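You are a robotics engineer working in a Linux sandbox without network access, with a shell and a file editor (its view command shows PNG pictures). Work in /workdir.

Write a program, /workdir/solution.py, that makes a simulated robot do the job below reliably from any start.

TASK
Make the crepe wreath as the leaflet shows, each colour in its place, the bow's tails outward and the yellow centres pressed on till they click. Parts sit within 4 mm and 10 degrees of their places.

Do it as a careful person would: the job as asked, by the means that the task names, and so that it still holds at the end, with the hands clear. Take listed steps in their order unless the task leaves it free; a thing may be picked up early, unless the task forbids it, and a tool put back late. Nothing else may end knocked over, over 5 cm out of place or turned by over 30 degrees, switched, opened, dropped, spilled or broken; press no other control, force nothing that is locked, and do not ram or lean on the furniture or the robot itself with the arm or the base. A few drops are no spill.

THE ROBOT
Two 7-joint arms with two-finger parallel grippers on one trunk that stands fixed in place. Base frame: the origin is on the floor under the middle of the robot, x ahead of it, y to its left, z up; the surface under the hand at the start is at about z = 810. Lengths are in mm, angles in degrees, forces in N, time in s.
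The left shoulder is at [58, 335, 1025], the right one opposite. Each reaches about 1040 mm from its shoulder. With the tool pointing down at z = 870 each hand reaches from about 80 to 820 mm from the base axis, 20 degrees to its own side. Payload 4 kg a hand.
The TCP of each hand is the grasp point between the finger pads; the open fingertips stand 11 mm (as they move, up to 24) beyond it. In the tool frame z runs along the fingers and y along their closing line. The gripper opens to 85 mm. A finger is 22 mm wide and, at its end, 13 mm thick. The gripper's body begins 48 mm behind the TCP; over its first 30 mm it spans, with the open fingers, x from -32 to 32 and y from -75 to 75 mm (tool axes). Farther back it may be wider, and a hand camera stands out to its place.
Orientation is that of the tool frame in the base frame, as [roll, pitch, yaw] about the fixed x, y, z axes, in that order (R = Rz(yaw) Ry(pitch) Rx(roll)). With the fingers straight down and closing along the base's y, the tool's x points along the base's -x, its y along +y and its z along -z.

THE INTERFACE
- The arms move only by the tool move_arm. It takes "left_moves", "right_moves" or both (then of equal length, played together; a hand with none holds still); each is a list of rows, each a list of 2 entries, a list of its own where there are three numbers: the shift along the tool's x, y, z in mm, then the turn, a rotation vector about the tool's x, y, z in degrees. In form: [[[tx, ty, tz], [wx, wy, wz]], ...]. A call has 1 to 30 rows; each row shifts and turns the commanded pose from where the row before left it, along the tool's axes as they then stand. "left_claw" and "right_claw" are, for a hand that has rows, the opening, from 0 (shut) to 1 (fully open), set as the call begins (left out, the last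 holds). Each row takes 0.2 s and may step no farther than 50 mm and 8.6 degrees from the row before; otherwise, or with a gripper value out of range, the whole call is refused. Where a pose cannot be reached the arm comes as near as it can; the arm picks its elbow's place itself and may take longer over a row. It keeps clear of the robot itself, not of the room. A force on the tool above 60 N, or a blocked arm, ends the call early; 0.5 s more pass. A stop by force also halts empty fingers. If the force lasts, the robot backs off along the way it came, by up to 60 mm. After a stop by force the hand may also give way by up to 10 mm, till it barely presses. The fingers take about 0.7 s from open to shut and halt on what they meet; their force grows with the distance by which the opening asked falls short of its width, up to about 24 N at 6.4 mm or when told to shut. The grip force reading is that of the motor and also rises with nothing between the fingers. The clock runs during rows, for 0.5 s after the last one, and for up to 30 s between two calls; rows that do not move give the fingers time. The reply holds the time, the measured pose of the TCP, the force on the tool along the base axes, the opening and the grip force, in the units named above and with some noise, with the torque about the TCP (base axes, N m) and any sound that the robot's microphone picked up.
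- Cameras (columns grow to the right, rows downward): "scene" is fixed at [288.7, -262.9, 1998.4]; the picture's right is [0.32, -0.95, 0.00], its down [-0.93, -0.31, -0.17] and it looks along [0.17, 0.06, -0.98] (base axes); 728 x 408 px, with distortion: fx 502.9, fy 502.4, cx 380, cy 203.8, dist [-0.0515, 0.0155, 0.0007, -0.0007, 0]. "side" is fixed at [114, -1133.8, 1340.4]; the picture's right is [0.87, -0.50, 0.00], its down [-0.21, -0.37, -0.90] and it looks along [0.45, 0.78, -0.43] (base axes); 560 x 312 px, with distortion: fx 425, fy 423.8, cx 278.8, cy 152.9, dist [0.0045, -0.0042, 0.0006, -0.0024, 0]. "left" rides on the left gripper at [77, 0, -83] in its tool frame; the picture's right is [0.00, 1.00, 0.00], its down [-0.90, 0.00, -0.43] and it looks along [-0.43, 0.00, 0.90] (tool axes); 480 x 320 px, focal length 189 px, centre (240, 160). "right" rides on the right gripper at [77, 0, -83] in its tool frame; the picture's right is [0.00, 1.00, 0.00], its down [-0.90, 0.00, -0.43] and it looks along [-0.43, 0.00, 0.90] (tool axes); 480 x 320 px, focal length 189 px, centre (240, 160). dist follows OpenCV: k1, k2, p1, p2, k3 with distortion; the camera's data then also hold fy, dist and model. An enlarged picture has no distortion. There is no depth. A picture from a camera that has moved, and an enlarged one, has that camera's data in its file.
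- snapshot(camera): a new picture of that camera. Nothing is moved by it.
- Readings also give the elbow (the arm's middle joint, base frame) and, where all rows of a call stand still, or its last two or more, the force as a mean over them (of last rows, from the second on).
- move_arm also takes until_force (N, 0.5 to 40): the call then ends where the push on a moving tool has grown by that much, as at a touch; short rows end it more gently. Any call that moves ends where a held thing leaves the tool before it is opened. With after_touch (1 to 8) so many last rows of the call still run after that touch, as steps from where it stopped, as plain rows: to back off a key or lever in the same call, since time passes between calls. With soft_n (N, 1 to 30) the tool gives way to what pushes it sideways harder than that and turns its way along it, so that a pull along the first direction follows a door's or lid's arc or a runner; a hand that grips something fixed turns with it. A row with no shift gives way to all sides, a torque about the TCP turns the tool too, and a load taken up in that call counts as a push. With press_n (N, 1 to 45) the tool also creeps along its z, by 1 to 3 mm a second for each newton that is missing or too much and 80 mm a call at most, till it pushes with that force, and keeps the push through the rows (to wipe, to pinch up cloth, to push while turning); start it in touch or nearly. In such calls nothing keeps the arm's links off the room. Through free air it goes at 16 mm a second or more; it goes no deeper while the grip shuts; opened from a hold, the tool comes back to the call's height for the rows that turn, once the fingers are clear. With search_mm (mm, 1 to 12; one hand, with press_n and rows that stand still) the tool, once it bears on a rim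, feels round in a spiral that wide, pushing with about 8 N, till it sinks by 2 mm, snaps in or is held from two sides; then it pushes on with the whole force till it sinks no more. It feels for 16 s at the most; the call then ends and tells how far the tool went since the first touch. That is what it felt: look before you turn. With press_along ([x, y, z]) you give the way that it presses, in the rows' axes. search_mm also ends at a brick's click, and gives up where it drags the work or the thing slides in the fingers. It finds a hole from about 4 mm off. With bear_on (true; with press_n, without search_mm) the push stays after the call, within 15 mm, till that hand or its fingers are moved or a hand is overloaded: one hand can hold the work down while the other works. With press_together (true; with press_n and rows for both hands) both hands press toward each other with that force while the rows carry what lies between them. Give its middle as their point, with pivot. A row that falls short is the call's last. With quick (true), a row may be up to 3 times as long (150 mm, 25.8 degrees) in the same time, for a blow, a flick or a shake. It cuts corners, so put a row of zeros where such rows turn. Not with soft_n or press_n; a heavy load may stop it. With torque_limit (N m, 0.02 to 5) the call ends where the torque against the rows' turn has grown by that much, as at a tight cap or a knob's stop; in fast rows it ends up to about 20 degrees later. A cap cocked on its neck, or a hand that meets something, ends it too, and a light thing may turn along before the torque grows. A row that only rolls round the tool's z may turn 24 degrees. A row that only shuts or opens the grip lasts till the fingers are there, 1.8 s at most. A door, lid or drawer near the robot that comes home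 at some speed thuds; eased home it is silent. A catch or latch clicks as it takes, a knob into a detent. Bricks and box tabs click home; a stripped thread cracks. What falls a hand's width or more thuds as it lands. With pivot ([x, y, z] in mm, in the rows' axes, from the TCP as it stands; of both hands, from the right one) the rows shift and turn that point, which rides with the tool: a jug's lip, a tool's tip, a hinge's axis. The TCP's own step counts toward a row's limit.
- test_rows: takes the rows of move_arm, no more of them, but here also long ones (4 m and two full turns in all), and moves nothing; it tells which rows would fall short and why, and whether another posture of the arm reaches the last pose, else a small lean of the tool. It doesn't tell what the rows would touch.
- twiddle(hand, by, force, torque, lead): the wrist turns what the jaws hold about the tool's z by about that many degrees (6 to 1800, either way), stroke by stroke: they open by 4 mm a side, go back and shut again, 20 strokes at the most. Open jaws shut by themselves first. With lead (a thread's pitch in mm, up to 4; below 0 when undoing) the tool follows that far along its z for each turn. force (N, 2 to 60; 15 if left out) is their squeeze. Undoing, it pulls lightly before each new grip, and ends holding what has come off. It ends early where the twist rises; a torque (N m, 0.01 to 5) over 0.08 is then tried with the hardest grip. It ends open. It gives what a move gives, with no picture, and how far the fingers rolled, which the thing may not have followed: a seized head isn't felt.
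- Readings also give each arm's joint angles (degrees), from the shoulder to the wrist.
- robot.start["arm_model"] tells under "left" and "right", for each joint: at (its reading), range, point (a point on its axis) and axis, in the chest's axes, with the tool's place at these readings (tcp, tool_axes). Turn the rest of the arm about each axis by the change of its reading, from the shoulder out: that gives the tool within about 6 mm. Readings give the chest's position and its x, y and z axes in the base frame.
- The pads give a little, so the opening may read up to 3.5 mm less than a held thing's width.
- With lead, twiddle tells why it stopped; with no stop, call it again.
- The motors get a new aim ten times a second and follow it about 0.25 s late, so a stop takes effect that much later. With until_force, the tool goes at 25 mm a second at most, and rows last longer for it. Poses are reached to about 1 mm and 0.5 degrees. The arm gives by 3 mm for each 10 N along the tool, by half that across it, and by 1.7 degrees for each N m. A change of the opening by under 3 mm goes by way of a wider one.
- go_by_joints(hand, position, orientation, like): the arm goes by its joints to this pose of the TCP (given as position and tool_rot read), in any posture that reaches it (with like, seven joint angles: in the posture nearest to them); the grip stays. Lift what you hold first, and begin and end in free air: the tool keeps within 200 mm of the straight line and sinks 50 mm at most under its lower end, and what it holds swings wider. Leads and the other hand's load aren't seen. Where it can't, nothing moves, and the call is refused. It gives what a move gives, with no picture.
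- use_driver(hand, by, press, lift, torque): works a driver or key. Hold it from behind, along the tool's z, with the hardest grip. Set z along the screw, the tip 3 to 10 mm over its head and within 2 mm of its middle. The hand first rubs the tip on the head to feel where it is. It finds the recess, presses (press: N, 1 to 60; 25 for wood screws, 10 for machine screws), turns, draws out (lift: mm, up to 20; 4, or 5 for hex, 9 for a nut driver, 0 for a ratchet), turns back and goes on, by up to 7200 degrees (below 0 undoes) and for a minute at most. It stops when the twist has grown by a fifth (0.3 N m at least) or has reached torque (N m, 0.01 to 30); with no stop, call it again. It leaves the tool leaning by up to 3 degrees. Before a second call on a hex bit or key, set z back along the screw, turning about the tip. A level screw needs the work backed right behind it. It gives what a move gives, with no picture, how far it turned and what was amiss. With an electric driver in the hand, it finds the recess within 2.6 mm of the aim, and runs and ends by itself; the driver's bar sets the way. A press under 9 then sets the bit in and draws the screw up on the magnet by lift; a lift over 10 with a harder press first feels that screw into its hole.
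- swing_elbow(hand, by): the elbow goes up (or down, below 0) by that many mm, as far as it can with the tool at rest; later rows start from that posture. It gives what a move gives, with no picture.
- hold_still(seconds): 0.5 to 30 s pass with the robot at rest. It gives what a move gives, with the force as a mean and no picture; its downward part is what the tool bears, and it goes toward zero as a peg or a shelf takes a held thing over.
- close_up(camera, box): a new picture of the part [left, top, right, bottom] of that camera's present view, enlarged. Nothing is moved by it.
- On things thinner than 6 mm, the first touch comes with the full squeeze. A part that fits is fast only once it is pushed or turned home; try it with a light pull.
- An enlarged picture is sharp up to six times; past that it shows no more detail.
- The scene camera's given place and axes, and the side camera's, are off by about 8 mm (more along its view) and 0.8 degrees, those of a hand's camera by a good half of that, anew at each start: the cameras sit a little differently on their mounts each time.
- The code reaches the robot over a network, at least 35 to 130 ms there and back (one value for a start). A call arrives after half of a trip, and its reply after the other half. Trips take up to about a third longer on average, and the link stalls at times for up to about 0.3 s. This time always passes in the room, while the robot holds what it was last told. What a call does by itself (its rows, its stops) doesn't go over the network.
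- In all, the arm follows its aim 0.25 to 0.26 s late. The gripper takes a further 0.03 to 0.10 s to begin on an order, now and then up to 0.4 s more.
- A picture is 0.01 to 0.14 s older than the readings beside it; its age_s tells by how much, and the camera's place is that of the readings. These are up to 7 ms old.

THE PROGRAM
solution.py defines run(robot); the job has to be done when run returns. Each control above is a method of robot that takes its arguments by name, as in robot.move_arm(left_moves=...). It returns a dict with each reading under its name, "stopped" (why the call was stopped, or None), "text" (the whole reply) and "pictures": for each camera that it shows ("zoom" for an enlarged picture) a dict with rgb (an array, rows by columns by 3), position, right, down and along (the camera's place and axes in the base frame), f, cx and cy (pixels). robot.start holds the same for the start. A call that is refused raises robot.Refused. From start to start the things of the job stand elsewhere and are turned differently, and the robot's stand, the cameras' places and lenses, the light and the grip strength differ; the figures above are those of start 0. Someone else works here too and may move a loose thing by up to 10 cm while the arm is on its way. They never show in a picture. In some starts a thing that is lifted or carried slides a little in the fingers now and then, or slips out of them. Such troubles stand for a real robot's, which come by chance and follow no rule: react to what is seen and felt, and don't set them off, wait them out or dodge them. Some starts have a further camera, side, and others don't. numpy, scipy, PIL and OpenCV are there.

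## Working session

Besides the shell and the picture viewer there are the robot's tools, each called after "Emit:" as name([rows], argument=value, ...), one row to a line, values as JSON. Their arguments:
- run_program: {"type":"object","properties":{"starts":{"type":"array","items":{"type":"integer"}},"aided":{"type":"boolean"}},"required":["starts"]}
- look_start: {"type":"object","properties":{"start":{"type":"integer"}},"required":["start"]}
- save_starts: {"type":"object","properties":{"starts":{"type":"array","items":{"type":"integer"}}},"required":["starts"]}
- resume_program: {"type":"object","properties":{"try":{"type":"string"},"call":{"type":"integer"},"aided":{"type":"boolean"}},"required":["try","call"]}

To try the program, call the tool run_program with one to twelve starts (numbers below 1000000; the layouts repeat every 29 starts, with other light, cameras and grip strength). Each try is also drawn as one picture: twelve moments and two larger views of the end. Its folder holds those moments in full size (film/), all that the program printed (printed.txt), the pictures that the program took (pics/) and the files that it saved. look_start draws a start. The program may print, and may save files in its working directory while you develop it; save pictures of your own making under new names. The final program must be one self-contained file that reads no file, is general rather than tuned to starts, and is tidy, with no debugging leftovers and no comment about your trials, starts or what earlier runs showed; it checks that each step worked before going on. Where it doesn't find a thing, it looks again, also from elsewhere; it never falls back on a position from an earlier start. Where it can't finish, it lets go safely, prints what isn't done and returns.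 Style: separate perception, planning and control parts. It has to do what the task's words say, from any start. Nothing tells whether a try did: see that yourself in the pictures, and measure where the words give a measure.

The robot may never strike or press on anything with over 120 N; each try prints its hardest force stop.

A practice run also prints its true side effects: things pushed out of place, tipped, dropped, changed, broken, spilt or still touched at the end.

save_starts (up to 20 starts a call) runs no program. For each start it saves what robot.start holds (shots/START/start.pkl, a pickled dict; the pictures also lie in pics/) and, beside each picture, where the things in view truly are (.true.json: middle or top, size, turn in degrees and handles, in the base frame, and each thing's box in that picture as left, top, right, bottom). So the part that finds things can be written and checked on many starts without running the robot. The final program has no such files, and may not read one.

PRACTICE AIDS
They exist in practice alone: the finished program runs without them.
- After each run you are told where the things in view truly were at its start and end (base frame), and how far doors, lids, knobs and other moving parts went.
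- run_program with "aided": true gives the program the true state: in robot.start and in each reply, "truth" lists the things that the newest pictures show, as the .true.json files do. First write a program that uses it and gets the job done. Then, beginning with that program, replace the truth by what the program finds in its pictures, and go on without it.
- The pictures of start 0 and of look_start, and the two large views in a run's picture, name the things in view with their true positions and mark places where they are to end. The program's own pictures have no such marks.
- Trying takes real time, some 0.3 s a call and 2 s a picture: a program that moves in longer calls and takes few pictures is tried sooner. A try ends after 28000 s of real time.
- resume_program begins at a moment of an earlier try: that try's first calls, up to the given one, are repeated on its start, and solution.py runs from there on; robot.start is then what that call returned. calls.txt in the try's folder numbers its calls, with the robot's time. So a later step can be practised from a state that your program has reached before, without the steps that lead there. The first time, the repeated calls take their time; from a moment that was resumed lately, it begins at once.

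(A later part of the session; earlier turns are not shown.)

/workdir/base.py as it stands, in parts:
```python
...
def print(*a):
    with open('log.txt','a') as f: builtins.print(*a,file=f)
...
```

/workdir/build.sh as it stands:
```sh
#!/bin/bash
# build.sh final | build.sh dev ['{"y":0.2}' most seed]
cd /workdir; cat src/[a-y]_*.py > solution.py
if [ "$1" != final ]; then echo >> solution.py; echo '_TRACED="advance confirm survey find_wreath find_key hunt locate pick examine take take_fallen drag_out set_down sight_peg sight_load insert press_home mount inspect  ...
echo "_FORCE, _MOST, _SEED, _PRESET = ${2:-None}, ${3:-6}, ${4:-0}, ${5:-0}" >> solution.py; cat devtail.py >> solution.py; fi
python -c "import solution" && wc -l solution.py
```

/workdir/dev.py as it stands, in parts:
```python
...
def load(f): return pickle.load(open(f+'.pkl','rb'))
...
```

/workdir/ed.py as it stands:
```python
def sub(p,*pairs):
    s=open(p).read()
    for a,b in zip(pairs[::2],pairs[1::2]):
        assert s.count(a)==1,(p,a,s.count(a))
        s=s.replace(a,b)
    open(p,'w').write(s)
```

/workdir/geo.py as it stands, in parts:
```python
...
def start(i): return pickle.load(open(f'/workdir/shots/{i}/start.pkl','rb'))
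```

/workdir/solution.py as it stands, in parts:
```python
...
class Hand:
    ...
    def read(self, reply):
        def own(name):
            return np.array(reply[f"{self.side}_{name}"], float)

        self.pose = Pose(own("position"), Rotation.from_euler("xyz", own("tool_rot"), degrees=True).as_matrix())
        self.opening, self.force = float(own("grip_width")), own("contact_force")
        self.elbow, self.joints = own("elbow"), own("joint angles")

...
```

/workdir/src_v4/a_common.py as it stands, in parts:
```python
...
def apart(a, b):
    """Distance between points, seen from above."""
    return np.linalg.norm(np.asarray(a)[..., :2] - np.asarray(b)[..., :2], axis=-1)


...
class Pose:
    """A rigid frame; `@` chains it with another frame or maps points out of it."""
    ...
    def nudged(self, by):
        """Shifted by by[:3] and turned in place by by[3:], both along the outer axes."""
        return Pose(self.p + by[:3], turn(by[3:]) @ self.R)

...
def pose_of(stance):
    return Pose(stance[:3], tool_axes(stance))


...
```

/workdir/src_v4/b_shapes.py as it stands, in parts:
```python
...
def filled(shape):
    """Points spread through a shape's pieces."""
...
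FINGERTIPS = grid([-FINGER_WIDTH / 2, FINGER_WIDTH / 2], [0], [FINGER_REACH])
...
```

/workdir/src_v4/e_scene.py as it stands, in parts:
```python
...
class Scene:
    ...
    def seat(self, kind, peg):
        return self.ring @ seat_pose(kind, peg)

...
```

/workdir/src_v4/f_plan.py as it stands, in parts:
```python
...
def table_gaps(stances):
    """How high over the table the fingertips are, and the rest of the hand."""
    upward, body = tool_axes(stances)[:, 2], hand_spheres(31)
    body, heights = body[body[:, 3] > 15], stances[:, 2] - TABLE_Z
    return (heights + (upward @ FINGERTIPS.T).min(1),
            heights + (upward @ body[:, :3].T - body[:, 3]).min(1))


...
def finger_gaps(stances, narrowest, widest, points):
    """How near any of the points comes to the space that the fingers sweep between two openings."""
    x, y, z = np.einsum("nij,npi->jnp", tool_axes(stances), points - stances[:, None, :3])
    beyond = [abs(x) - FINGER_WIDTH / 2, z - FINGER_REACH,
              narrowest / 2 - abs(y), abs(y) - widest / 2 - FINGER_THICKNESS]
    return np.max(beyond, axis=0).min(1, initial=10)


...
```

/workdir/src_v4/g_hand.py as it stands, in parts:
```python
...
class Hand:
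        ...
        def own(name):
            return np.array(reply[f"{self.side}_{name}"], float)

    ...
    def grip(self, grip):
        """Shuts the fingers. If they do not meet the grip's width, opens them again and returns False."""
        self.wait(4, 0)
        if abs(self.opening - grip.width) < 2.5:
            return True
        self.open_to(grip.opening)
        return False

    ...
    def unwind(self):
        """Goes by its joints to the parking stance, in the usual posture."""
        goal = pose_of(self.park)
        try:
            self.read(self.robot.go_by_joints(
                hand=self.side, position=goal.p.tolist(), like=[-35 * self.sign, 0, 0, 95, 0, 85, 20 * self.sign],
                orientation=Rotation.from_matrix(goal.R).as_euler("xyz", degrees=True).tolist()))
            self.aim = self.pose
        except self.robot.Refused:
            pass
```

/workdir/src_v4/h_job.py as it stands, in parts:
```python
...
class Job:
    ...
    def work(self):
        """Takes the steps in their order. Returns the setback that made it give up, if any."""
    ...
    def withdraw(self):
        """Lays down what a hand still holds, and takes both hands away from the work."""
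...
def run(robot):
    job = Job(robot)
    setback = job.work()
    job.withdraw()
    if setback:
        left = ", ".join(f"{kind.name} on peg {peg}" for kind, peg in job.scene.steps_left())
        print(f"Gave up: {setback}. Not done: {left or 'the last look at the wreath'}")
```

```bash
cd /workdir; awk 'length>110{print FILENAME":"FNR": "length": "$0}' src/*.py; cat devtail.py; cat holetail.py; cat stats.py
```

```text
src/e_scene.py:24: 111:     return bool(apart(pose.p, seat.p) < 3 and abs(pose.p[2] - seat.p[2]) < 8 and pose.lean < 12 and not turned)
src/f_plan.py:281: 112:             (tips, body), gaps = table_gaps(stances), finger_gaps(stances, grip.width + 2, grip.opening, points)
src/g_hand.py:53: 112:         self.pose = Pose(own("position"), Rotation.from_euler("xyz", own("tool_rot"), degrees=True).as_matrix())
src/g_hand.py:151: 111:         low_points = [FINGERTIPS] + ([self.load.pose @ filled(self.load.part.kind.shape)] if self.load else [])
src/g_hand.py:164: 113:         poses = [start.nudged(np.r_[goal.p - start.p, by] * (1 - rest / length)) for rest in left[left < length]]
src/g_hand.py:237: 114:                 hand=self.side, position=goal.p.tolist(), like=[-35 * self.sign, 0, 0, 95, 0, 85, 20 * self.sign],


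# ---------------- development only ----------------
import pickle, time, builtins, traceback, functools, copyreg
np.set_printoptions(suppress=True, precision=1, linewidth=250)
_S = dict(n=0, clock=0, truth=[], t0=time.time(), ev=[])
def _log(*a):
    with open('log.txt', 'a') as f: builtins.print('%.0f' % _S['clock'], *a, file=f)
def _enc(x):
    if isinstance(x, View): return ('V', cv2.imencode('.jpg', x.rgb.astype(np.uint8), [1, 98, cv2.IMWRITE_JPEG_SAMPLING_FACTOR, cv2.IMWRITE_JPEG_SAMPLING_FACTOR_444])[1], x.focal, x.middle, _enc(x.camera), np.packbits(x.open))
    if isinstance(x, Pose): return ('P', x.p, x.R)
    if isinstance(x, Kind): return ('K', KINDS.index(x))
    if isinstance(x, Part): return ('T', _enc(x.kind), _enc(x.pose), x.score, x.moves)
    if isinstance(x, Scene): return ('S', _enc(x.leaflet), _enc(x.ring), _enc(x.mounted), _enc(x.loose), x.outline)
    if isinstance(x, Piece): return ('C', x.points.astype(np.float32), x.colour, x.solid, x.sharp, x.facing)
    if isinstance(x, dict): return ('D', [(_enc(k), v) for k, v in x.items()])
    if isinstance(x, (list, tuple)): return ('L', [_enc(i) for i in x])
    return ('X', x)
def _fmt(x):
    if isinstance(x, Pose): return '%s y%.1f' % (x.p, x.yaw) if x.lean < 1 else '%s r%s' % (x.p, turn_vector(x.R))
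    if isinstance(x, Kind): return x.name
    if isinstance(x, Part): return '%s%s:%.2f' % (x.kind.name[:3], x.pose.p[:2].astype(int), x.score)
    if isinstance(x, Hand): return x.side
    if isinstance(x, Pick): return 'c%.1f %s %s g%s %s %s' % (x.cost, x.side, _fmt(x.part), x.grip.heading, x.stance, x.onward)
    if isinstance(x, (list, tuple)): return '(' + ' '.join(_fmt(i) for i in x[:24]) + ')'
    if isinstance(x, (float, np.floating)): return '%.2f' % x
    if isinstance(x, (View, Scene, Job, Grip, dict)): return ''
    return str(x)
def _record(name):
    f = globals()[name]
    def g(*a):
        r = f(*a); _S['n'] += 1
        pickle.dump((_enc(a), _enc(r), _S['truth']), open('v%03d_%s.pkl' % (_S['n'], name), 'wb'))
        _log('   v%03d' % _S['n'], name, _fmt(r)); return r
    globals()[name] = g
for _n in ('fit_fallen', 'find_strays', 'looks_tumbled', 'fit_lying', 'fit_held', 'fit_peg', 'fit_wreath', 'key_likeness', 'spot_wreath', 'find_parts', 'find_leaflet'): _record(_n)
def _trace(cls, name, args=True):
    f = getattr(cls, name)
    def g(self, *a, **k):
        _log('>', name, _fmt(a) if args else '', k or '')
        try: r = f(self, *a, **k)
        except Setback as e:
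            if not getattr(e, 'seen', 0): _log('SETBACK', name, e); _S['ev'].append('%.0f:%s' % (_S['clock'], e)); e.seen = 1
            raise
        if r is not None: _log('<', name, _fmt(r))
        if r is False: _S['ev'].append('%.0f:%s' % (_S['clock'], name))
        return r
    setattr(cls, name, g)
for _n in _TRACED.split():
    if hasattr(Job, _n): _trace(Job, _n)
_pp = plan_pick
def plan_pick(scene, *a):
    r = _pp(scene, *a); _log('   plan', _fmt(r)); pickle.dump(_enc(scene), open('scene_%04d.pkl' % _S['clock'], 'wb')); return r
_pr = plan_rescue
def plan_rescue(scene, *a):
    r = _pr(scene, *a); _log('   rescue', _fmt(r), 'lean %.0f' % r.part.pose.lean, _fmt(r.part.pose)); pickle.dump(_enc(scene), open('scene_%04d.pkl' % _S['clock'], 'wb')); return r
_pd = plan_drag
def plan_drag(scene, sh, part, way, r):
    r = _pd(scene, sh, part, way, r); _log('   drag', _fmt(r), way); return r
_cm = camera_mount
def camera_mount(p):
    r = _cm(p); _log('   mount', r[0].p - CAMERA.p, '%.2f' % r[1]); return r
class _Robot:
    def __init__(s, r): s.r = r; s.start = r.start; s.Refused = r.Refused; s.n = 0
    def force_drop(s, k):
        h = 'left' if 'left_moves' in k else 'right'; hand = _S['job'].hands[h]; rows = k[h + '_moves']
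        rng = _S.setdefault('rng', np.random.default_rng(int(sum(s.start['left_position']) * 10) + _SEED))
        if not hand.load or len(k) > 1 or len(rows) < 4 or hand.pose.p[2] < TABLE_Z + 55 or rows[0] == STILL: return k
        if rng.random() > _FORCE.get(hand.load.part.kind.name[0], 0) or _S.setdefault('nd', 0) >= _MOST: return k
        at = ('at', len(_S['job'].scene.mounted)); _S[at] = _S.get(at, 0) + 1
        if _S[at] > 2: return k
        cut = int(rng.integers(1, len(rows) - 1)); _S['nd'] += 1
        s.r.move_arm(**{h + '_moves': rows[:cut]}); s.r.move_arm(**{h + '_moves': rows[cut:], h + '_claw': 0.45}); s.n += 2
        _log('FORCED DROP', hand.load.part.kind.name); _S['ev'].append('F')
        return {h + '_moves': [STILL] * 3, h + '_claw': 0}
    def __getattr__(s, name):
        def g(**k):
            if _FORCE and name == 'move_arm': k = s.force_drop(k)
            o = getattr(s.r, name)(**k); s.n += 1
            if 'clock' in o: _S['clock'] = o['clock']
            if o.get('truth'): _S['truth'] = o['truth']
            if name not in ('snapshot', 'close_up'):
                h = k.get('hand') or ('left' if 'left_moves' in k else 'right')
                R = Rotation.from_euler('xyz', o[h + '_tool_rot'], degrees=True).as_matrix()
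                heard = [l for l in o['text'].split('\n') if 'heard' in l or 'search' in l or 'felt' in l]
                _log('      #%d' % s.n, name[:4], h[0], len(k.get(h + '_moves', [])), {q: round(v, 2) for q, v in k.items() if isinstance(v, (int, float))} or '', stance_of(Pose(o[h + '_position'], R)), 'F', o[h + '_contact_force'], 'w', o[h + '_grip_width'], 'j', np.array(o[h + '_joint angles']).astype(int), (o['stopped'] or '')[:110], *heard)
            return o
        return g
_run = run
def run(robot):
    _Job = Job.__init__
    def init(self, r): _Job(self, r); _S['job'] = self; self.scene.mounted = {step: 0.0 for step in STEPS[:_PRESET]}
    Job.__init__ = init
    try: _run(_Robot(robot))
    except Exception: _log(traceback.format_exc()); raise
    finally:
        builtins.print('dev: mounted', len(_S['job'].scene.mounted), 'real %.0f cpu %.0f' % (time.time() - _S['t0'], time.process_time()), '; '.join(_S['ev'])[:900])
        _log('END', len(_S['job'].scene.mounted), _S['ev'])

_mount = Job.mount
def _m(self, hand, peg):
    rng = _S.setdefault('rng2', np.random.default_rng(int(hand.pose.p[0] * 100))); kind = hand.load.part.kind
    at = ('hole', kind.name, peg); _S[at] = _S.get(at, 0) + 1
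    if _S[at] <= _AIMED.get(kind.name[0], 0) and (kind is CENTRE or kind is BOW or peg % 3 == 1):
        r = rng.uniform(52, 72) if rng.random() < 0.7 else rng.uniform(128, 140)
        if kind is not CENTRE: r = rng.uniform(50, 130)
        point = self.scene.ring @ (r * toward((rng.integers(7) + 0.5) * 360 / 7 + rng.uniform(-14, 14)))
        tilt = np.clip(hand.stance[4] + rng.choice([0, 45, 55]), 0, 55)
        c = grid([0], [0], [0], HEADINGS, [tilt]); c = moved(c, np.r_[point[:2], TABLE_Z + 68] - tool_axes(c) @ hand.load.pose.p)
        cost = station_cost(hand.shoulder, c, Obstacles(self.scene), 0)
        if cost.min() < 15:
            self.travel(hand, c[cost.argmin()]); load, hand.load = hand.load, None
            hand.wait(3, 40); hand.load = load; _log('FORCED DROP aimed', point); _S['ev'].append('A'); hand.wait(4, 0)
    return _mount(self, hand, peg)
Job.mount = _m
import re,sys,glob,numpy as np,collections
np.set_printoptions(suppress=True,precision=2,linewidth=200)
D=collections.defaultdict(list)
for f in sorted(sum((glob.glob(f'runs/{r}*/log.txt') for r in sys.argv[1:]),[])):
    ctx=kind='';tag=f.split('/')[1]
    for l in open(f):
        m=re.match(r'\d+ > (\w+) \((.*)',l)
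        if m:
            ctx=m[1]
            if ctx in('examine','take'): kind=m[2].split()[1][:3]
        m=re.match(r'\d+ +v(\d+) (fit_\w+|find_leaflet) \((.*)\)$',l)
        if m:
            w=m[3].split();at=f'{tag[:3]}_{tag[9:]}v{m[1]}'
            if m[2]=='fit_peg': D[ctx,'ring',kind].append((float(w[-2]),at));D[ctx,'peg',kind].append((float(w[-1]),at))
            elif m[2]=='find_leaflet': D['leaflet','',''].append((float(w[0]),at))
            else: D[ctx,m[2],kind if 'wre' not in m[2] else ''].append((float(w[-1]),at))
G=collections.defaultdict(list)
for k,v in D.items(): G[k[0],k[1],{'pin':'blo','whi':'blo','ora':'blo'}.get(k[2],k[2])]+=v
for k in sorted(G):
    v=sorted(G[k]);print(*k,len(v),'med %.2f'%v[len(v)//2][0],' '.join('%.2f@%s'%x for x in v[:3] if x[0]<.75) or 'min %.2f'%v[0][0])
if 1:
    for k in sorted(G):
        if k[0] in('examine','take'):
            v=np.array([x[0] for x in G[k]]);print(*k,np.percentile(v,[1,3,10,25]))
```

```bash
cd /workdir; cat > e4.py <<'EOF'
from ed import sub
sub('src/e_scene.py', '''    return bool(apart(pose.p, seat.p) < 3 and abs(pose.p[2] - seat.p[2]) < 8 and pose.lean < 12 and not turned)
''', '''    placed_right = apart(pose.p, seat.p) < 3 and abs(pose.p[2] - seat.p[2]) < 8
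    return bool(placed_right and pose.lean < 12 and not turned)
''')
sub('src/f_plan.py', '''            (tips, body), gaps = table_gaps(stances), finger_gaps(stances, grip.width + 2, grip.opening, points)
''', '''            tips, body = table_gaps(stances)
            gaps = finger_gaps(stances, grip.width + 2, grip.opening, points)
''')
sub('src/g_hand.py', '''        self.pose = Pose(own("position"), Rotation.from_euler("xyz", own("tool_rot"), degrees=True).as_matrix())
''', '''        axes = Rotation.from_euler("xyz", own("tool_rot"), degrees=True).as_matrix()
        self.pose = Pose(own("position"), axes)
''', '''        low_points = [FINGERTIPS] + ([self.load.pose @ filled(self.load.part.kind.shape)] if self.load else [])
        lowest = (self.pose @ np.vstack(low_points))[:, 2].min()
''', '''        held = [self.load.pose @ filled(self.load.part.kind.shape)] if self.load else []
        lowest = (self.pose @ np.vstack([FINGERTIPS] + held))[:, 2].min()
''', '''        poses = [start.nudged(np.r_[goal.p - start.p, by] * (1 - rest / length)) for rest in left[left < length]]
''', '''        way = np.r_[goal.p - start.p, by]
        poses = [start.nudged(way * (1 - rest / length)) for rest in left[left < length]]
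''', '''        goal = pose_of(self.park)
''', '''        goal, posture = pose_of(self.park), [-35 * self.sign, 0, 0, 95, 0, 85, 20 * self.sign]
''', '''position=goal.p.tolist(), like=[-35 * self.sign, 0, 0, 95, 0, 85, 20 * self.sign],''', '''position=goal.p.tolist(), like=posture,''')
EOF
python e4.py; awk 'length>110{print FILENAME":"FNR": "length": "$0}' src/*.py
./build.sh dev '{"b":0.3,"l":0.07,"p":0.07,"w":0.07,"o":0.07,"y":0.12}' 5 11; python dry.py 0 8 2>&1 | tail -5
```

```text
2264 solution.py
0 [0. 0. 0.] bo0rt0c1 le1rt0c0 le2rt0c0 ye3rt16c2>> le3rt0c0 le4rt16c2 le5lt8c1 le6rt16c2 pi1rt0c1 wh2rt0c1 or3rt0c1 pi4lt16c2 wh5lt0c1 or6lt0c1 ye1rt0c0 ye2rt0c0 ye3rt0c0 ye4rt0c0 ye5lt0c0 ye6rt16c3 24s
8 [0. 0. 0.] bo0rt24c3 le1rt0c0 le2rt8c1 le3rt16c1 le4rt16c2 le5rt8c1 le6rt32c4 pi1rt0c1 wh2rt8c1 or3rt16c2 pi4rt16c2 wh5rt8c2 or6lt24c3 ye1rt0c0 ye2rt8c0 ye3rt16c1 ye4rt16c2 ye5lt24c2 ye6lt55c13> ye6rt0c0 24s
```

Emit:
run_program(starts=[1,5,10,16,20,27], aided=true)

```text
start 1: the program ran to its end; ended at 1370 s after 672 calls; force stops 0; side effects: none; picture: runs/022_start1/film.png
truly, at the start (base frame, mm): wreath ring middle [575.0, -302.0, 832.0], turned -93.0 degrees; leaf pair middle [391.0, -447.0, 814.0], turned -115.0 degrees; pink crepe bloom middle [400.0, -94.0, 816.0], turned -71.0 degrees; leaf pair middle [492.0, -540.0, 814.0], turned -89.0 degrees; white crepe bloom middle [528.0, 80.0, 816.0], turned 85.0 degrees; leaf pair middle [572.0, -501.0, 814.0], turned -116.0 degrees; orange crepe bloom middle [638.0, 24.0, 816.0], turned 81.0 degrees; leaf pair middle [253.0, -571.0, 814.0], turned -64.0 degrees; pink crepe bloom middle [700.0, 168.0, 816.0], turned -151.0 degrees; leaf pair middle [393.0, -774.0, 814.0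], turned -170.0 degrees; white crepe bloom middle [625.0, -88.0, 816.0], turned 27.0 degrees; leaf pair middle [596.0, -846.0, 814.0], turned -168.0 degrees; orange crepe bloom middle [540.0, 207.0, 816.0], turned 179.0 degrees; crepe bow middle [687.0, -575.0, 820.0], turned 23.0 degrees; small flower centre middle [508.0, -49.0, 817.0], turned -97.0 degrees; small flower centre middle [603.0, 143.0, 817.0], turned -21.0 degrees
truly, at the end (base frame, mm): wreath ring middle [578.0, -303.0, 832.0], turned -92.0 degrees; leaf pair middle [670.0, -264.0, 828.0], turned -156.0 degrees; pink crepe bloom middle [512.0, -379.0, 839.0], turned -92.0 degrees; leaf pair middle [604.0, -207.0, 828.0], turned -105.0 degrees; white crepe bloom middle [604.0, -207.0, 839.0], turned 42.0 degrees; leaf pair middle [596.0, -402.0, 828.0], turned -80.0 degrees; orange crepe bloom middle [666.0, -350.0, 839.0], turned 43.0 degrees; leaf pair middle [666.0, -350.0, 828.0], turned -28.0 degrees; pink crepe bloom middle [670.0, -264.0, 839.0], turned 177.0 degrees; leaf pair middle [512.0, -379.0, 828.0], turned -128.0 degrees; white crepe bloom middle [596.0, -402.0, 839.0], turned -2.0 degrees; leaf pair middle [519.0, -223.0, 828.0], turned -54.0 degrees; orange crepe bloom middle [519.0, -223.0, 839.0], turned 131.0 degrees; crepe bow middle [458.0, -298.0, 834.0], turned 177.0 degrees; small flower centre middle [512.0, -379.0, 853.0], turned -138.0 degrees; small flower centre middle [604.0, -207.0, 853.0], turned -52.0 degrees
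dev: mounted 19 real 2027 cpu 503 342:sight_load; 378:sight_load; 450:sight_load; F; 458:the orange bloom slipped; F; 522:the orange bloom slipped; 590:inspect; 606:inspect; 619:inspect; 632:the white bloom does not sit right; 999:the orange bloom slipped

start 5: the program ran to its end; ended at 1655 s after 757 calls; force stops 0; side effects: none; picture: runs/022_start5/film.png
truly, at the start (base frame, mm): wreath ring middle [558.0, -150.0, 832.0], turned -90.0 degrees; leaf pair middle [656.0, -368.0, 814.0], turned -113.0 degrees; pink crepe bloom middle [521.0, 49.0, 816.0], turned 7.0 degrees; leaf pair middle [387.0, -382.0, 814.0], turned -84.0 degrees; white crepe bloom middle [359.0, 162.0, 816.0], turned -59.0 degrees; leaf pair middle [557.0, -423.0, 814.0], turned -92.0 degrees; orange crepe bloom middle [774.0, 183.0, 816.0], turned -63.0 degrees; leaf pair middle [462.0, -585.0, 814.0], turned 99.0 degrees; pink crepe bloom middle [638.0, 191.0, 816.0], turned -63.0 degrees; leaf pair middle [649.0, -629.0, 814.0], turned 2.0 degrees; white crepe bloom middle [633.0, 78.0, 816.0], turned 0.0 degrees; leaf pair middle [607.0, -705.0, 814.0], turned -9.0 degrees; orange crepe bloom middle [332.0, -50.0, 816.0], turned -142.0 degrees; crepe bow middle [703.0, -507.0, 820.0], turned -149.0 degrees; small flower centre middle [369.0, 283.0, 817.0], turned -148.0 degrees; small flower centre middle [522.0, 338.0, 817.0], turned 10.0 degrees
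truly, at the end (base frame, mm): wreath ring middle [559.0, -151.0, 832.0], turned -90.0 degrees; leaf pair middle [496.0, -73.0, 828.0], turned -52.0 degrees; pink crepe bloom middle [497.0, -229.0, 839.0], turned -5.0 degrees; leaf pair middle [582.0, -248.0, 828.0], turned -76.0 degrees; white crepe bloom middle [582.0, -248.0, 839.0], turned -136.0 degrees; leaf pair middle [581.0, -54.0, 828.0], turned -102.0 degrees; orange crepe bloom middle [497.0, -73.0, 839.0], turned -88.0 degrees; leaf pair middle [649.0, -108.0, 828.0], turned -154.0 degrees; pink crepe bloom middle [649.0, -108.0, 839.0], turned -89.0 degrees; leaf pair middle [650.0, -194.0, 828.0], turned -25.0 degrees; white crepe bloom middle [581.0, -54.0, 839.0], turned 0.0 degrees; leaf pair middle [497.0, -230.0, 828.0], turned 52.0 degrees; orange crepe bloom middle [649.0, -195.0, 839.0], turned 179.0 degrees; crepe bow middle [439.0, -152.0, 834.0], turned 180.0 degrees; small flower centre middle [649.0, -108.0, 853.0], turned -164.0 degrees; small flower centre middle [581.0, -54.0, 853.0], turned -33.0 degrees
dev: mounted 19 real 2385 cpu 652 211:sight_load; F; 364:the pink bloom slipped; F; 474:the white bloom slipped; F; 716:the orange bloom slipped; 767:locate; 798:locate; F; 944:the yellow centre slipped; F; 1060:the yellow centre slipped; 1307:the yellow centre slipped; 1400:the yellow centre slipped

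start 10: the program ran to its end; ended at 1469 s after 731 calls; force stops 0; side effects: none; picture: runs/022_start10/film.png
truly, at the start (base frame, mm): wreath ring middle [561.0, -324.0, 832.0], turned -81.0 degrees; leaf pair middle [336.0, -275.0, 814.0], turned -8.0 degrees; pink crepe bloom middle [359.0, -99.0, 816.0], turned 149.0 degrees; leaf pair middle [555.0, -534.0, 814.0], turned -105.0 degrees; white crepe bloom middle [279.0, 55.0, 816.0], turned 126.0 degrees; leaf pair middle [225.0, -446.0, 814.0], turned 162.0 degrees; orange crepe bloom middle [593.0, 18.0, 816.0], turned -100.0 degrees; leaf pair middle [630.0, -736.0, 814.0], turned 36.0 degrees; pink crepe bloom middle [757.0, 91.0, 816.0], turned 88.0 degrees; leaf pair middle [471.0, -706.0, 814.0], turned -7.0 degrees; white crepe bloom middle [614.0, -92.0, 816.0], turned -91.0 degrees; leaf pair middle [253.0, -616.0, 814.0], turned -55.0 degrees; orange crepe bloom middle [462.0, 186.0, 816.0], turned 87.0 degrees; crepe bow middle [803.0, -641.0, 820.0], turned -42.0 degrees; small flower centre middle [670.0, 22.0, 817.0], turned -93.0 degrees; small flower centre middle [448.0, -69.0, 817.0], turned 86.0 degrees
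truly, at the end (base frame, mm): wreath ring middle [564.0, -324.0, 832.0], turned -82.0 degrees; leaf pair middle [572.0, -224.0, 828.0], turned 85.0 degrees; pink crepe bloom middle [513.0, -410.0, 839.0], turned 101.0 degrees; leaf pair middle [514.0, -410.0, 828.0], turned -120.0 degrees; white crepe bloom middle [572.0, -224.0, 839.0], turned 98.0 degrees; leaf pair middle [490.0, -255.0, 828.0], turned 137.0 degrees; orange crepe bloom middle [491.0, -256.0, 839.0], turned -127.0 degrees; leaf pair middle [647.0, -268.0, 828.0], turned 34.0 degrees; pink crepe bloom middle [646.0, -268.0, 839.0], turned 101.0 degrees; leaf pair middle [600.0, -417.0, 828.0], turned -69.0 degrees; white crepe bloom middle [600.0, -417.0, 839.0], turned -126.0 degrees; leaf pair middle [659.0, -353.0, 828.0], turned -17.0 degrees; orange crepe bloom middle [659.0, -354.0, 839.0], turned 52.0 degrees; crepe bow middle [445.0, -341.0, 834.0], turned -172.0 degrees; small flower centre middle [571.0, -224.0, 853.0], turned -168.0 degrees; small flower centre middle [659.0, -354.0, 853.0], turned 54.0 degrees
dev: mounted 19 real 2187 cpu 558 F; 167:the leaf pair slipped; 374:sight_load; F; 547:the white bloom slipped; 598:the white bloom could not be gripped as it lies; F; 1078:the yellow centre slipped; F; 1150:the yellow centre slipped; F; 1278:the yellow centre slipped

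start 16: the program ran to its end; ended at 1430 s after 748 calls; force stops 0; side effects: none; picture: runs/022_start16/film.png
truly, at the start (base frame, mm): wreath ring middle [623.0, -231.0, 832.0], turned 9.0 degrees; leaf pair middle [307.0, -548.0, 814.0], turned -172.0 degrees; pink crepe bloom middle [694.0, 225.0, 816.0], turned 90.0 degrees; leaf pair middle [906.0, -553.0, 814.0], turned -64.0 degrees; white crepe bloom middle [454.0, 223.0, 816.0], turned -159.0 degrees; leaf pair middle [538.0, -470.0, 814.0], turned -74.0 degrees; orange crepe bloom middle [582.0, 123.0, 816.0], turned -3.0 degrees; leaf pair middle [411.0, -405.0, 814.0], turned -104.0 degrees; pink crepe bloom middle [560.0, 284.0, 816.0], turned 4.0 degrees; leaf pair middle [482.0, -633.0, 814.0], turned 97.0 degrees; white crepe bloom middle [554.0, 25.0, 816.0], turned -157.0 degrees; leaf pair middle [634.0, -522.0, 814.0], turned -94.0 degrees; orange crepe bloom middle [386.0, -238.0, 816.0], turned -151.0 degrees; crepe bow middle [778.0, -546.0, 820.0], turned 71.0 degrees; small flower centre middle [394.0, -134.0, 817.0], turned -126.0 degrees; small flower centre middle [689.0, -64.0, 817.0], turned 49.0 degrees
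truly, at the end (base frame, mm): wreath ring middle [566.0, -193.0, 832.0], turned 10.0 degrees; leaf pair middle [659.0, -154.0, 828.0], turned -157.0 degrees; pink crepe bloom middle [508.0, -111.0, 839.0], turned 56.0 degrees; leaf pair middle [500.0, -267.0, 828.0], turned 48.0 degrees; white crepe bloom middle [466.0, -188.0, 839.0], turned 146.0 degrees; leaf pair middle [466.0, -188.0, 828.0], turned -4.0 degrees; orange crepe bloom middle [500.0, -267.0, 839.0], turned -35.0 degrees; leaf pair middle [594.0, -97.0, 828.0], turned -105.0 degrees; pink crepe bloom middle [653.0, -241.0, 839.0], turned -81.0 degrees; leaf pair middle [654.0, -241.0, 828.0], turned 152.0 degrees; white crepe bloom middle [659.0, -154.0, 839.0], turned -171.0 degrees; leaf pair middle [508.0, -111.0, 828.0], turned -55.0 degrees; orange crepe bloom middle [594.0, -97.0, 839.0], turned -171.0 degrees; crepe bow middle [587.0, -311.0, 834.0], turned -80.0 degrees; small flower centre middle [654.0, -241.0, 853.0], turned -139.0 degrees; small flower centre middle [500.0, -267.0, 853.0], turned 22.0 degrees
dev: mounted 19 real 1974 cpu 433 106:the bow slipped; F; 170:the bow slipped; F; 298:the leaf pair slipped; F; 431:the leaf pair slipped; 497:sight_load; 642:sight_load; 717:sight_load; 836:the orange bloom slipped; 898:sight_load; F; 1070:the yellow centre slipped; F; 1198:the yellow centre slipped

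start 20: the program ran to its end; ended at 1152 s after 641 calls; force stops 0; side effects: none; picture: runs/022_start20/film.png
truly, at the start (base frame, mm): wreath ring middle [658.0, -200.0, 832.0], turned -90.0 degrees; leaf pair middle [530.0, -368.0, 814.0], turned 178.0 degrees; pink crepe bloom middle [773.0, -19.0, 816.0], turned -11.0 degrees; leaf pair middle [444.0, -206.0, 814.0], turned -179.0 degrees; white crepe bloom middle [643.0, 235.0, 816.0], turned -60.0 degrees; leaf pair middle [665.0, -401.0, 814.0], turned 112.0 degrees; orange crepe bloom middle [887.0, 134.0, 816.0], turned 9.0 degrees; leaf pair middle [600.0, -683.0, 814.0], turned -92.0 degrees; pink crepe bloom middle [663.0, 111.0, 816.0], turned 75.0 degrees; leaf pair middle [794.0, -670.0, 814.0], turned -163.0 degrees; white crepe bloom middle [476.0, -49.0, 816.0], turned -76.0 degrees; leaf pair middle [479.0, -664.0, 814.0], turned 149.0 degrees; orange crepe bloom middle [630.0, -23.0, 816.0], turned 10.0 degrees; crepe bow middle [455.0, -517.0, 820.0], turned -93.0 degrees; small flower centre middle [410.0, 103.0, 817.0], turned -19.0 degrees; small flower centre middle [376.0, 35.0, 817.0], turned 30.0 degrees
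truly, at the end (base frame, mm): wreath ring middle [661.0, -200.0, 832.0], turned -90.0 degrees; leaf pair middle [599.0, -278.0, 828.0], turned -129.0 degrees; pink crepe bloom middle [751.0, -157.0, 839.0], turned -1.0 degrees; leaf pair middle [752.0, -244.0, 828.0], turned 154.0 degrees; white crepe bloom middle [684.0, -103.0, 839.0], turned -90.0 degrees; leaf pair middle [684.0, -298.0, 828.0], turned 101.0 degrees; orange crepe bloom middle [599.0, -122.0, 839.0], turned -1.0 degrees; leaf pair middle [752.0, -157.0, 828.0], turned 25.0 degrees; pink crepe bloom middle [599.0, -279.0, 839.0], turned 43.0 degrees; leaf pair middle [599.0, -122.0, 828.0], turned -52.0 degrees; white crepe bloom middle [683.0, -298.0, 839.0], turned 178.0 degrees; leaf pair middle [684.0, -103.0, 828.0], turned -102.0 degrees; orange crepe bloom middle [752.0, -244.0, 839.0], turned 0.0 degrees; crepe bow middle [541.0, -200.0, 834.0], turned -180.0 degrees; small flower centre middle [751.0, -244.0, 853.0], turned -62.0 degrees; small flower centre middle [683.0, -298.0, 853.0], turned -13.0 degrees
dev: mounted 19 real 1680 cpu 320 F; 104:the bow slipped; F; 225:the leaf pair slipped; 350:sight_load; F; 569:the white bloom slipped; 660:the white bloom was missed by the fingers

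start 27: the program ran to its end; ended at 1243 s after 654 calls; force stops 0; side effects: none; picture: runs/022_start27/film.png
truly, at the start (base frame, mm): wreath ring middle [558.0, -250.0, 832.0], turned -90.0 degrees; leaf pair middle [344.0, -467.0, 814.0], turned -21.0 degrees; pink crepe bloom middle [372.0, -210.0, 816.0], turned -77.0 degrees; leaf pair middle [371.0, -613.0, 814.0], turned -64.0 degrees; white crepe bloom middle [444.0, 98.0, 816.0], turned -18.0 degrees; leaf pair middle [597.0, -471.0, 814.0], turned -87.0 degrees; orange crepe bloom middle [574.0, 17.0, 816.0], turned -158.0 degrees; leaf pair middle [422.0, -761.0, 814.0], turned 168.0 degrees; pink crepe bloom middle [701.0, 166.0, 816.0], turned -176.0 degrees; leaf pair middle [504.0, -605.0, 814.0], turned -31.0 degrees; white crepe bloom middle [420.0, -48.0, 816.0], turned -110.0 degrees; leaf pair middle [564.0, -733.0, 814.0], turned 93.0 degrees; orange crepe bloom middle [676.0, 272.0, 816.0], turned 114.0 degrees; crepe bow middle [760.0, -517.0, 820.0], turned -4.0 degrees; small flower centre middle [665.0, -43.0, 817.0], turned -119.0 degrees; small flower centre middle [573.0, 140.0, 817.0], turned 157.0 degrees
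truly, at the end (base frame, mm): wreath ring middle [558.0, -251.0, 832.0], turned -90.0 degrees; leaf pair middle [497.0, -329.0, 828.0], turned 53.0 degrees; pink crepe bloom middle [497.0, -329.0, 839.0], turned -136.0 degrees; leaf pair middle [648.0, -207.0, 828.0], turned 26.0 degrees; white crepe bloom middle [581.0, -348.0, 839.0], turned -89.0 degrees; leaf pair middle [581.0, -348.0, 828.0], turned -78.0 degrees; orange crepe bloom middle [648.0, -294.0, 839.0], turned -179.0 degrees; leaf pair middle [580.0, -153.0, 828.0], turned -102.0 degrees; pink crepe bloom middle [648.0, -207.0, 839.0], turned -176.0 degrees; leaf pair middle [649.0, -294.0, 828.0], turned -25.0 degrees; white crepe bloom middle [580.0, -153.0, 839.0], turned -135.0 degrees; leaf pair middle [496.0, -173.0, 828.0], turned 128.0 degrees; orange crepe bloom middle [495.0, -173.0, 839.0], turned 90.0 degrees; crepe bow middle [438.0, -251.0, 834.0], turned -180.0 degrees; small flower centre middle [496.0, -173.0, 853.0], turned -123.0 degrees; small flower centre middle [580.0, -153.0, 853.0], turned 126.0 degrees
dev: mounted 19 real 1799 cpu 395 F; 165:the leaf pair slipped; 388:the leaf pair slipped; F; 521:the pink bloom slipped; F; 894:the yellow centre slipped; F; 984:the yellow centre slipped
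```

```bash
cd /workdir; awk '$1>=520 && $1<=780' runs/022_start1/log.txt | grep -v '#' | cut -c1-190 | head -90; echo; grep -E 'fit_wreath|fit_peg' runs/022_start16/log.txt | head -12 | cut -c1-150
```

```text
522 SETBACK set_down the orange bloom slipped
522 > recover () 
524 > advance (orange bloom 3) 
524 > find_wreath (right) 
527    v100 spot_wreath (0.68 [ 574.5 -297.6  810. ] y180.0)
527    v101 fit_wreath ([ 575.1 -301.   810. ] y177.4 0.81)
527 > hunt (orange bloom ([ 652.  -383.5  912.9] [ 653.  -385.1  921.4] [ 648.2 -377.2  878.9] [ 644.3 -370.9  844.9])) 
538    v102 find_strays [[ 653.2 -377.9  825. ]]
538 > locate (orange bloom [ 653.2 -377.9  825. ]) 
547    v103 fit_fallen ([ 647.  -376.5  830.1] r[11.3  5.2 81.8] 0.89)
547 < locate True
547 > take_fallen (ora[ 647 -376]:1.10) 
547    rescue c2.7 right ora[ 647 -376]:1.10 g255 [ 651.8 -378.6  863.2  -22.9   -8. ] right lean 11 [ 647.  -376.5  830.1] r[11.3  5.2 81.8]
575 < take_fallen right
575 > set_down (right right) 
586 > advance (orange bloom 3) 
586 > check_wreath () 
586 > find_wreath (right) 
590    v104 spot_wreath (0.74 [ 574.6 -298.9  810. ] y180.0)
590    v105 fit_wreath ([ 575.3 -301.   810. ] y177.5 0.82)
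590 > confirm (right 0) 
590 > inspect (right bow 0) 
590    v106 fit_lying ([ 475.1 -297.1  824. ] y177.3 0.92)
590    v107 fit_peg ([ 575.  -301.4  810. ] y177.5 0.81 0.92)
590 < inspect True
590 > confirm (right 1) 
590 > inspect (right pink bloom 1) 
590    v108 fit_lying ([ 509.4 -376.1  833. ] y178.2 0.95)
590    v109 fit_peg ([ 574.6 -300.3  810. ] y177.9 0.74 0.90)
590 < inspect True
590 > confirm (right 2) 
590 > inspect (right white bloom 2) 
590    v110 fit_lying ([ 592.6 -398.6  833. ] y164.9 0.94)
590    v111 fit_peg ([ 574.8 -300.2  810. ] y177.4 0.76 0.76)
590 < inspect False
590 > find_wreath (right) 
606    v112 spot_wreath (0.72 [ 573.7 -302.1  810. ] y180.0)
606    v113 fit_wreath ([ 575.3 -302.8  810. ] y177.5 0.91)
606 > inspect (right white bloom 2) 
606    v114 fit_lying ([ 593.  -400.9  833. ] y164.9 0.96)
606    v115 fit_peg ([ 575.1 -302.6  810. ] y177.5 0.78 0.70)
606 < inspect False
606 > find_wreath (right) 
619    v116 spot_wreath (0.73 [ 577.6 -302.6  810. ] y180.0)
619    v117 fit_wreath ([ 576.1 -303.2  810. ] y177.5 0.91)
619 > inspect (right white bloom 2) 
619    v118 fit_lying ([ 593.4 -401.3  833. ] y164.8 1.00)
619    v119 fit_peg ([ 575.6 -302.9  810. ] y177.4 0.82 0.78)
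619 < inspect False
619 > find_wreath (right) 
632    v120 spot_wreath (0.74 [ 575.4 -300.4  810. ] y180.0)
632    v121 fit_wreath ([ 574.6 -301.6  810. ] y177.5 0.90)
632 SETBACK confirm the white bloom does not sit right
632 > recover () 
643 > advance (white bloom 2) 
643 > find_wreath (right) 
646    v122 spot_wreath (0.66 [ 575.4 -303.7  810. ] y180.0)
646    v123 fit_wreath ([ 575.4 -303.   810. ] y177.5 0.85)
646 > hunt (white bloom ([ 592.6 -400.   833. ] [ 592.6 -400.   833. ] [ 592.6 -400.   833. ] [ 592.6 -400.   833. ])) 
657    v124 find_strays [[ 853.6 -920.7  825. ]
657 > locate (white bloom [ 591.1 -398.2  825. ]) 
668    v125 fit_fallen ([ 593.3 -401.1  832.8] y29.8 0.86)
668 < locate True
668 > take_fallen (whi[ 593 -401]:1.10) 
668    rescue c2.2 right whi[ 593 -401]:1.10 g315 [ 593.3 -401.2  866.3  -15.2    0. ] right lean 1 [ 593.3 -401.1  832.8] y29.8
699 < take_fallen right
699 > set_down (right right) 
710 > advance (white bloom 2) 
710 > check_wreath () 
710 > find_wreath (right) 
714    v126 spot_wreath (0.77 [ 575.6 -298.5  810. ] y180.0)
714    v127 fit_wreath ([ 575.1 -300.8  810. ] y177.3 0.89)
714 > confirm (right 0) 
714 > inspect (right bow 0) 
714    v128 fit_lying ([ 474.9 -296.6  824. ] y177.1 0.88)
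714    v129 fit_peg ([ 574.8 -301.3  810. ] y177.3 0.80 0.88)
714 < inspect True
714 > confirm (right 1) 
714 > inspect (right pink bloom 1) 
714    v130 fit_lying ([ 508.9 -375.9  833. ] y178.0 0.99)
714    v131 fit_peg ([ 574.4 -300.3  810. ] y177.7 0.88 0.96)
714 < inspect True
714 > confirm (right 2) 
714 > inspect (right leaf pair 2) 
714    v132 fit_lying ([ 593. -399.  824.] y-79.9 0.84)
714    v133 fit_peg ([ 574.9 -300.7  810. ] y177.6 0.84 0.84)
714 < inspect True
714 > confirm (right 3) 
714 > inspect (right leaf pair 3) 
714    v134 fit_lying ([ 662.5 -347.7  824. ] y-28.3 0.86)

50    v004 fit_wreath ([ 623.  -230.8  810. ] y22.0 0.94)
113    v017 fit_wreath ([ 622.7 -231.4  810. ] y22.0 0.95)
162    v031 fit_peg ([ 622.6 -230.9  810. ] y-81.0 0.95 0.79)
174    v033 fit_wreath ([ 565.6 -193.2  810. ] y21.9 0.93)
215    v047 fit_peg ([ 565.3 -192.5  810. ] y-81.1 0.96 0.82)
237    v050 fit_peg ([ 565.7 -192.9  810. ] y-81.1 0.92 0.94)
258    v056 fit_peg ([ 564.9 -193.1  810. ] y-80.7 0.95 0.83)
275    v059 fit_peg ([ 564.9 -192.   810. ] y-80.8 0.76 0.82)
304    v065 fit_wreath ([ 565.2 -192.3  810. ] y-80.7 0.94)
356    v072 fit_peg ([ 565.5 -192.4  810. ] y-80.8 0.92 0.97)
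374    v075 fit_peg ([ 565.7 -192.6  810. ] y-81.1 0.76 0.86)
392    v081 fit_peg ([ 565.6 -192.7  810. ] y-81.0 0.85 0.93)
```

View /workdir/runs/022_start1/film.png

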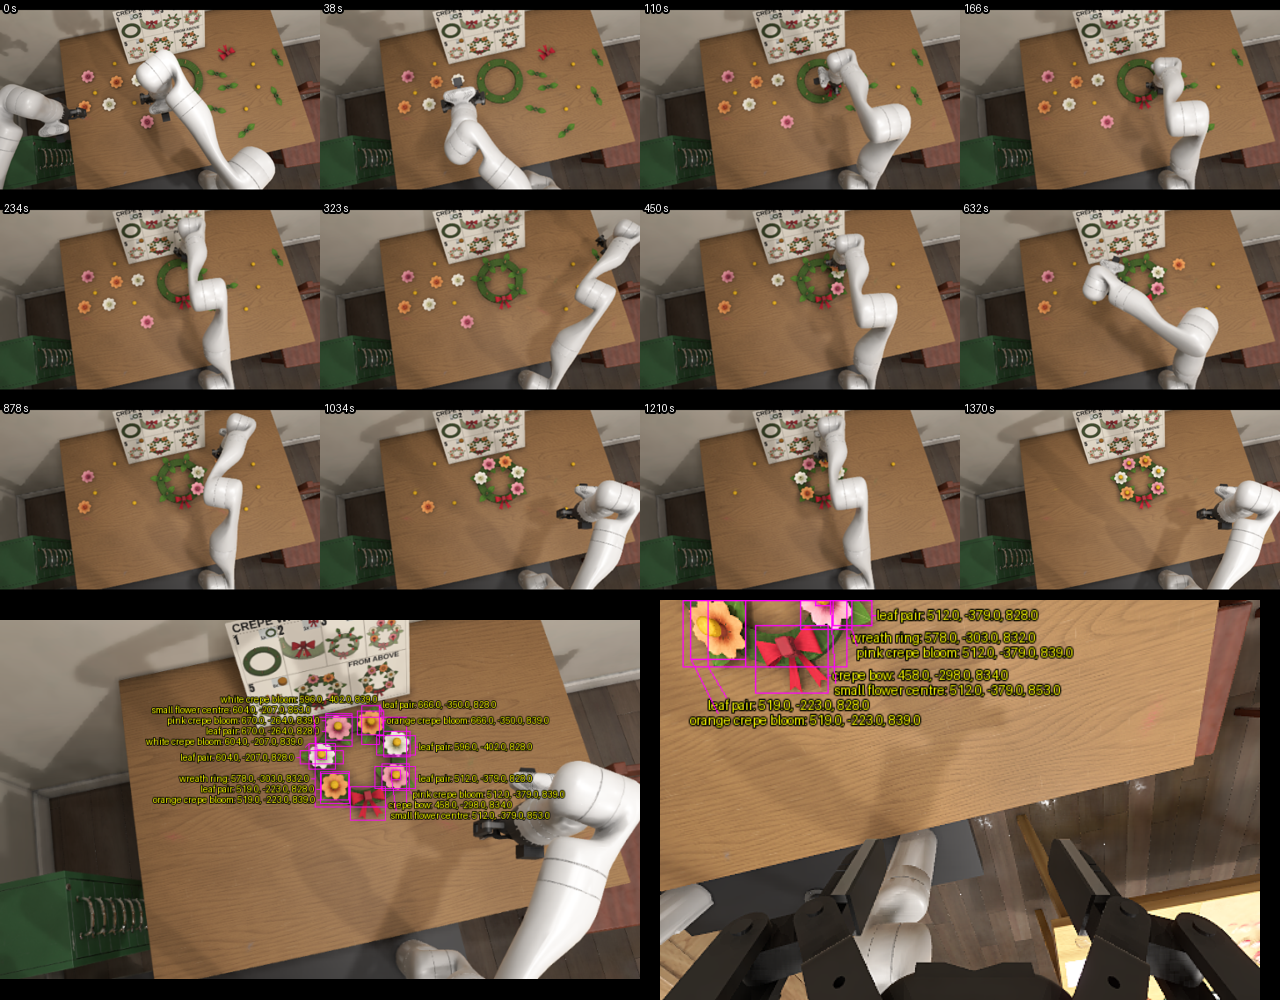

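```bash
cd /workdir; awk '$1>=160 && $1<=175' runs/022_start16/log.txt | cut -c1-170 | head -24
cat > e4.py <<'EOF'
from ed import sub
sub('src/h_job.py', '''    setback = job.work()
    job.withdraw()
''', '''    try:
        setback = job.work()
    except Exception as error:      # whatever went wrong, the hands are to end empty and clear
        setback = error
    job.withdraw()
''')
EOF
python e4.py; ./build.sh final
python - <<'EOF'
import ast,re,collections
s=open('/workdir/solution.py').read(); t=ast.parse(s)
words=collections.Counter(re.findall(r'[A-Za-z_]\w*',s))
names=set()
for n in ast.walk(t):
    if isinstance(n,(ast.FunctionDef,ast.ClassDef)): names.add(n.name)
    if isinstance(n,ast.Name) and isinstance(n.ctx,ast.Store): names.add(n.id)
    if isinstance(n,ast.alias): names.add(n.asname or n.name)
    if isinstance(n,ast.Attribute) and isinstance(n.ctx,ast.Store): names.add(n.attr)
print('used once:',[n for n in names if words[n]<2])
for f in ast.walk(t):
    if isinstance(f,ast.FunctionDef):
        st={n.id for n in ast.walk(f) if isinstance(n,ast.Name) and isinstance(n.ctx,ast.Store)}|{a.arg for a in f.args.args}
        ld={n.id for n in ast.walk(f) if isinstance(n,ast.Name) and isinstance(n.ctx,ast.Load)}
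        u=st-ld-{'_','self'}
        if u: print(f.name,u)
print([l for l in s.split('\n') if re.search(r'truth|open\(|pickle|print\(|start 0|trial',l)])
EOF
```

```text
161       #73 move r 17  [ 599.2 -379.9  903.5    8.9    0.1] F [-0.1, -0.4, -1.5] w 22.0 j [-2 38  5 78 -3 63 17] 
162       #74 move r 3  [ 599.2 -379.7  903.6    8.9    0.1] F [-0.2, -0.2, -0.3] w 22.0 j [-2 38  5 78 -3 63 17] 
162 > sight_load (right ) 
162    v030 fit_held ([ 1.2  0.1 28. ] r[127.4 127.   -0.1] 0.76)
162 < sight_load True
162    v031 fit_peg ([ 622.6 -230.9  810. ] y-81.0 0.95 0.79)
162 < sight_peg True
162 > insert (right 0) {'search': None}
162 FORCED DROP bow
168       #78 move r 3 {'right_claw': 0} [ 634.3 -328.3  899.9    8.9    0.1] F [0.7, 0.5, 0.5] w 0.1 j [ 2 42  4 70 -3 66 11] 
170       #79 move r 3 {'right_claw': 0.39} [ 634.3 -328.3  900.     8.9    0.1] F [-0.4, 0.1, 0.6] w 32.8 j [ 2 42  4 70 -3 66 11] 
170 SETBACK insert the bow slipped
170 > recover () 
170       #80 move l 2  [ 291.4  496.4 1142.8   15.1    0.1] F [0.1, -0.7, 0.6] w 85.4 j [-9 -5 23 93  1 91 18] 
172       #81 move r 2  [ 634.3 -328.3  899.9    8.9    0.1] F [-0.8, -0.6, -0.3] w 32.8 j [ 2 42  4 70 -3 66 11] 
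172 > advance (bow 0) 
172 > find_wreath (right) 
174       #82 move r 8  [ 618.8 -368.  1027.8   44.8   19.9] F [-0.8, -0.3, 0.3] w 32.8 j [-20  27 -11  77 -12  64  59] 
174    v032 spot_wreath (0.86 [ 567.6 -194.5  810. ] y0.0)
174    v033 fit_wreath ([ 565.6 -193.2  810. ] y21.9 0.93)
174 > find_key (right) 
174    v034 key_likeness -0.45
174    v035 key_likeness -0.37
174    v036 key_likeness -0.47
2166 solution.py
used once: ['__matmul__']
['def rough_poses(views, maps, kind, point, tracks=12, trials=60):', '            noise = random.normal(size=(tracks * trials, 6)) * random.uniform(0.1, 1, (tracks * trials, 1))', '            noise[::trials] = 0', '            places = np.repeat(places, trials, 0) + step * noise[:, :3]', '            turns = turn(step * 70 / kind.radius * noise[:, 3:]) @ np.repeat(turns, trials, 0)', '        print(f"Gave up: {setback}. Not done: {left or \'the last look at the wreath\'}")']
```

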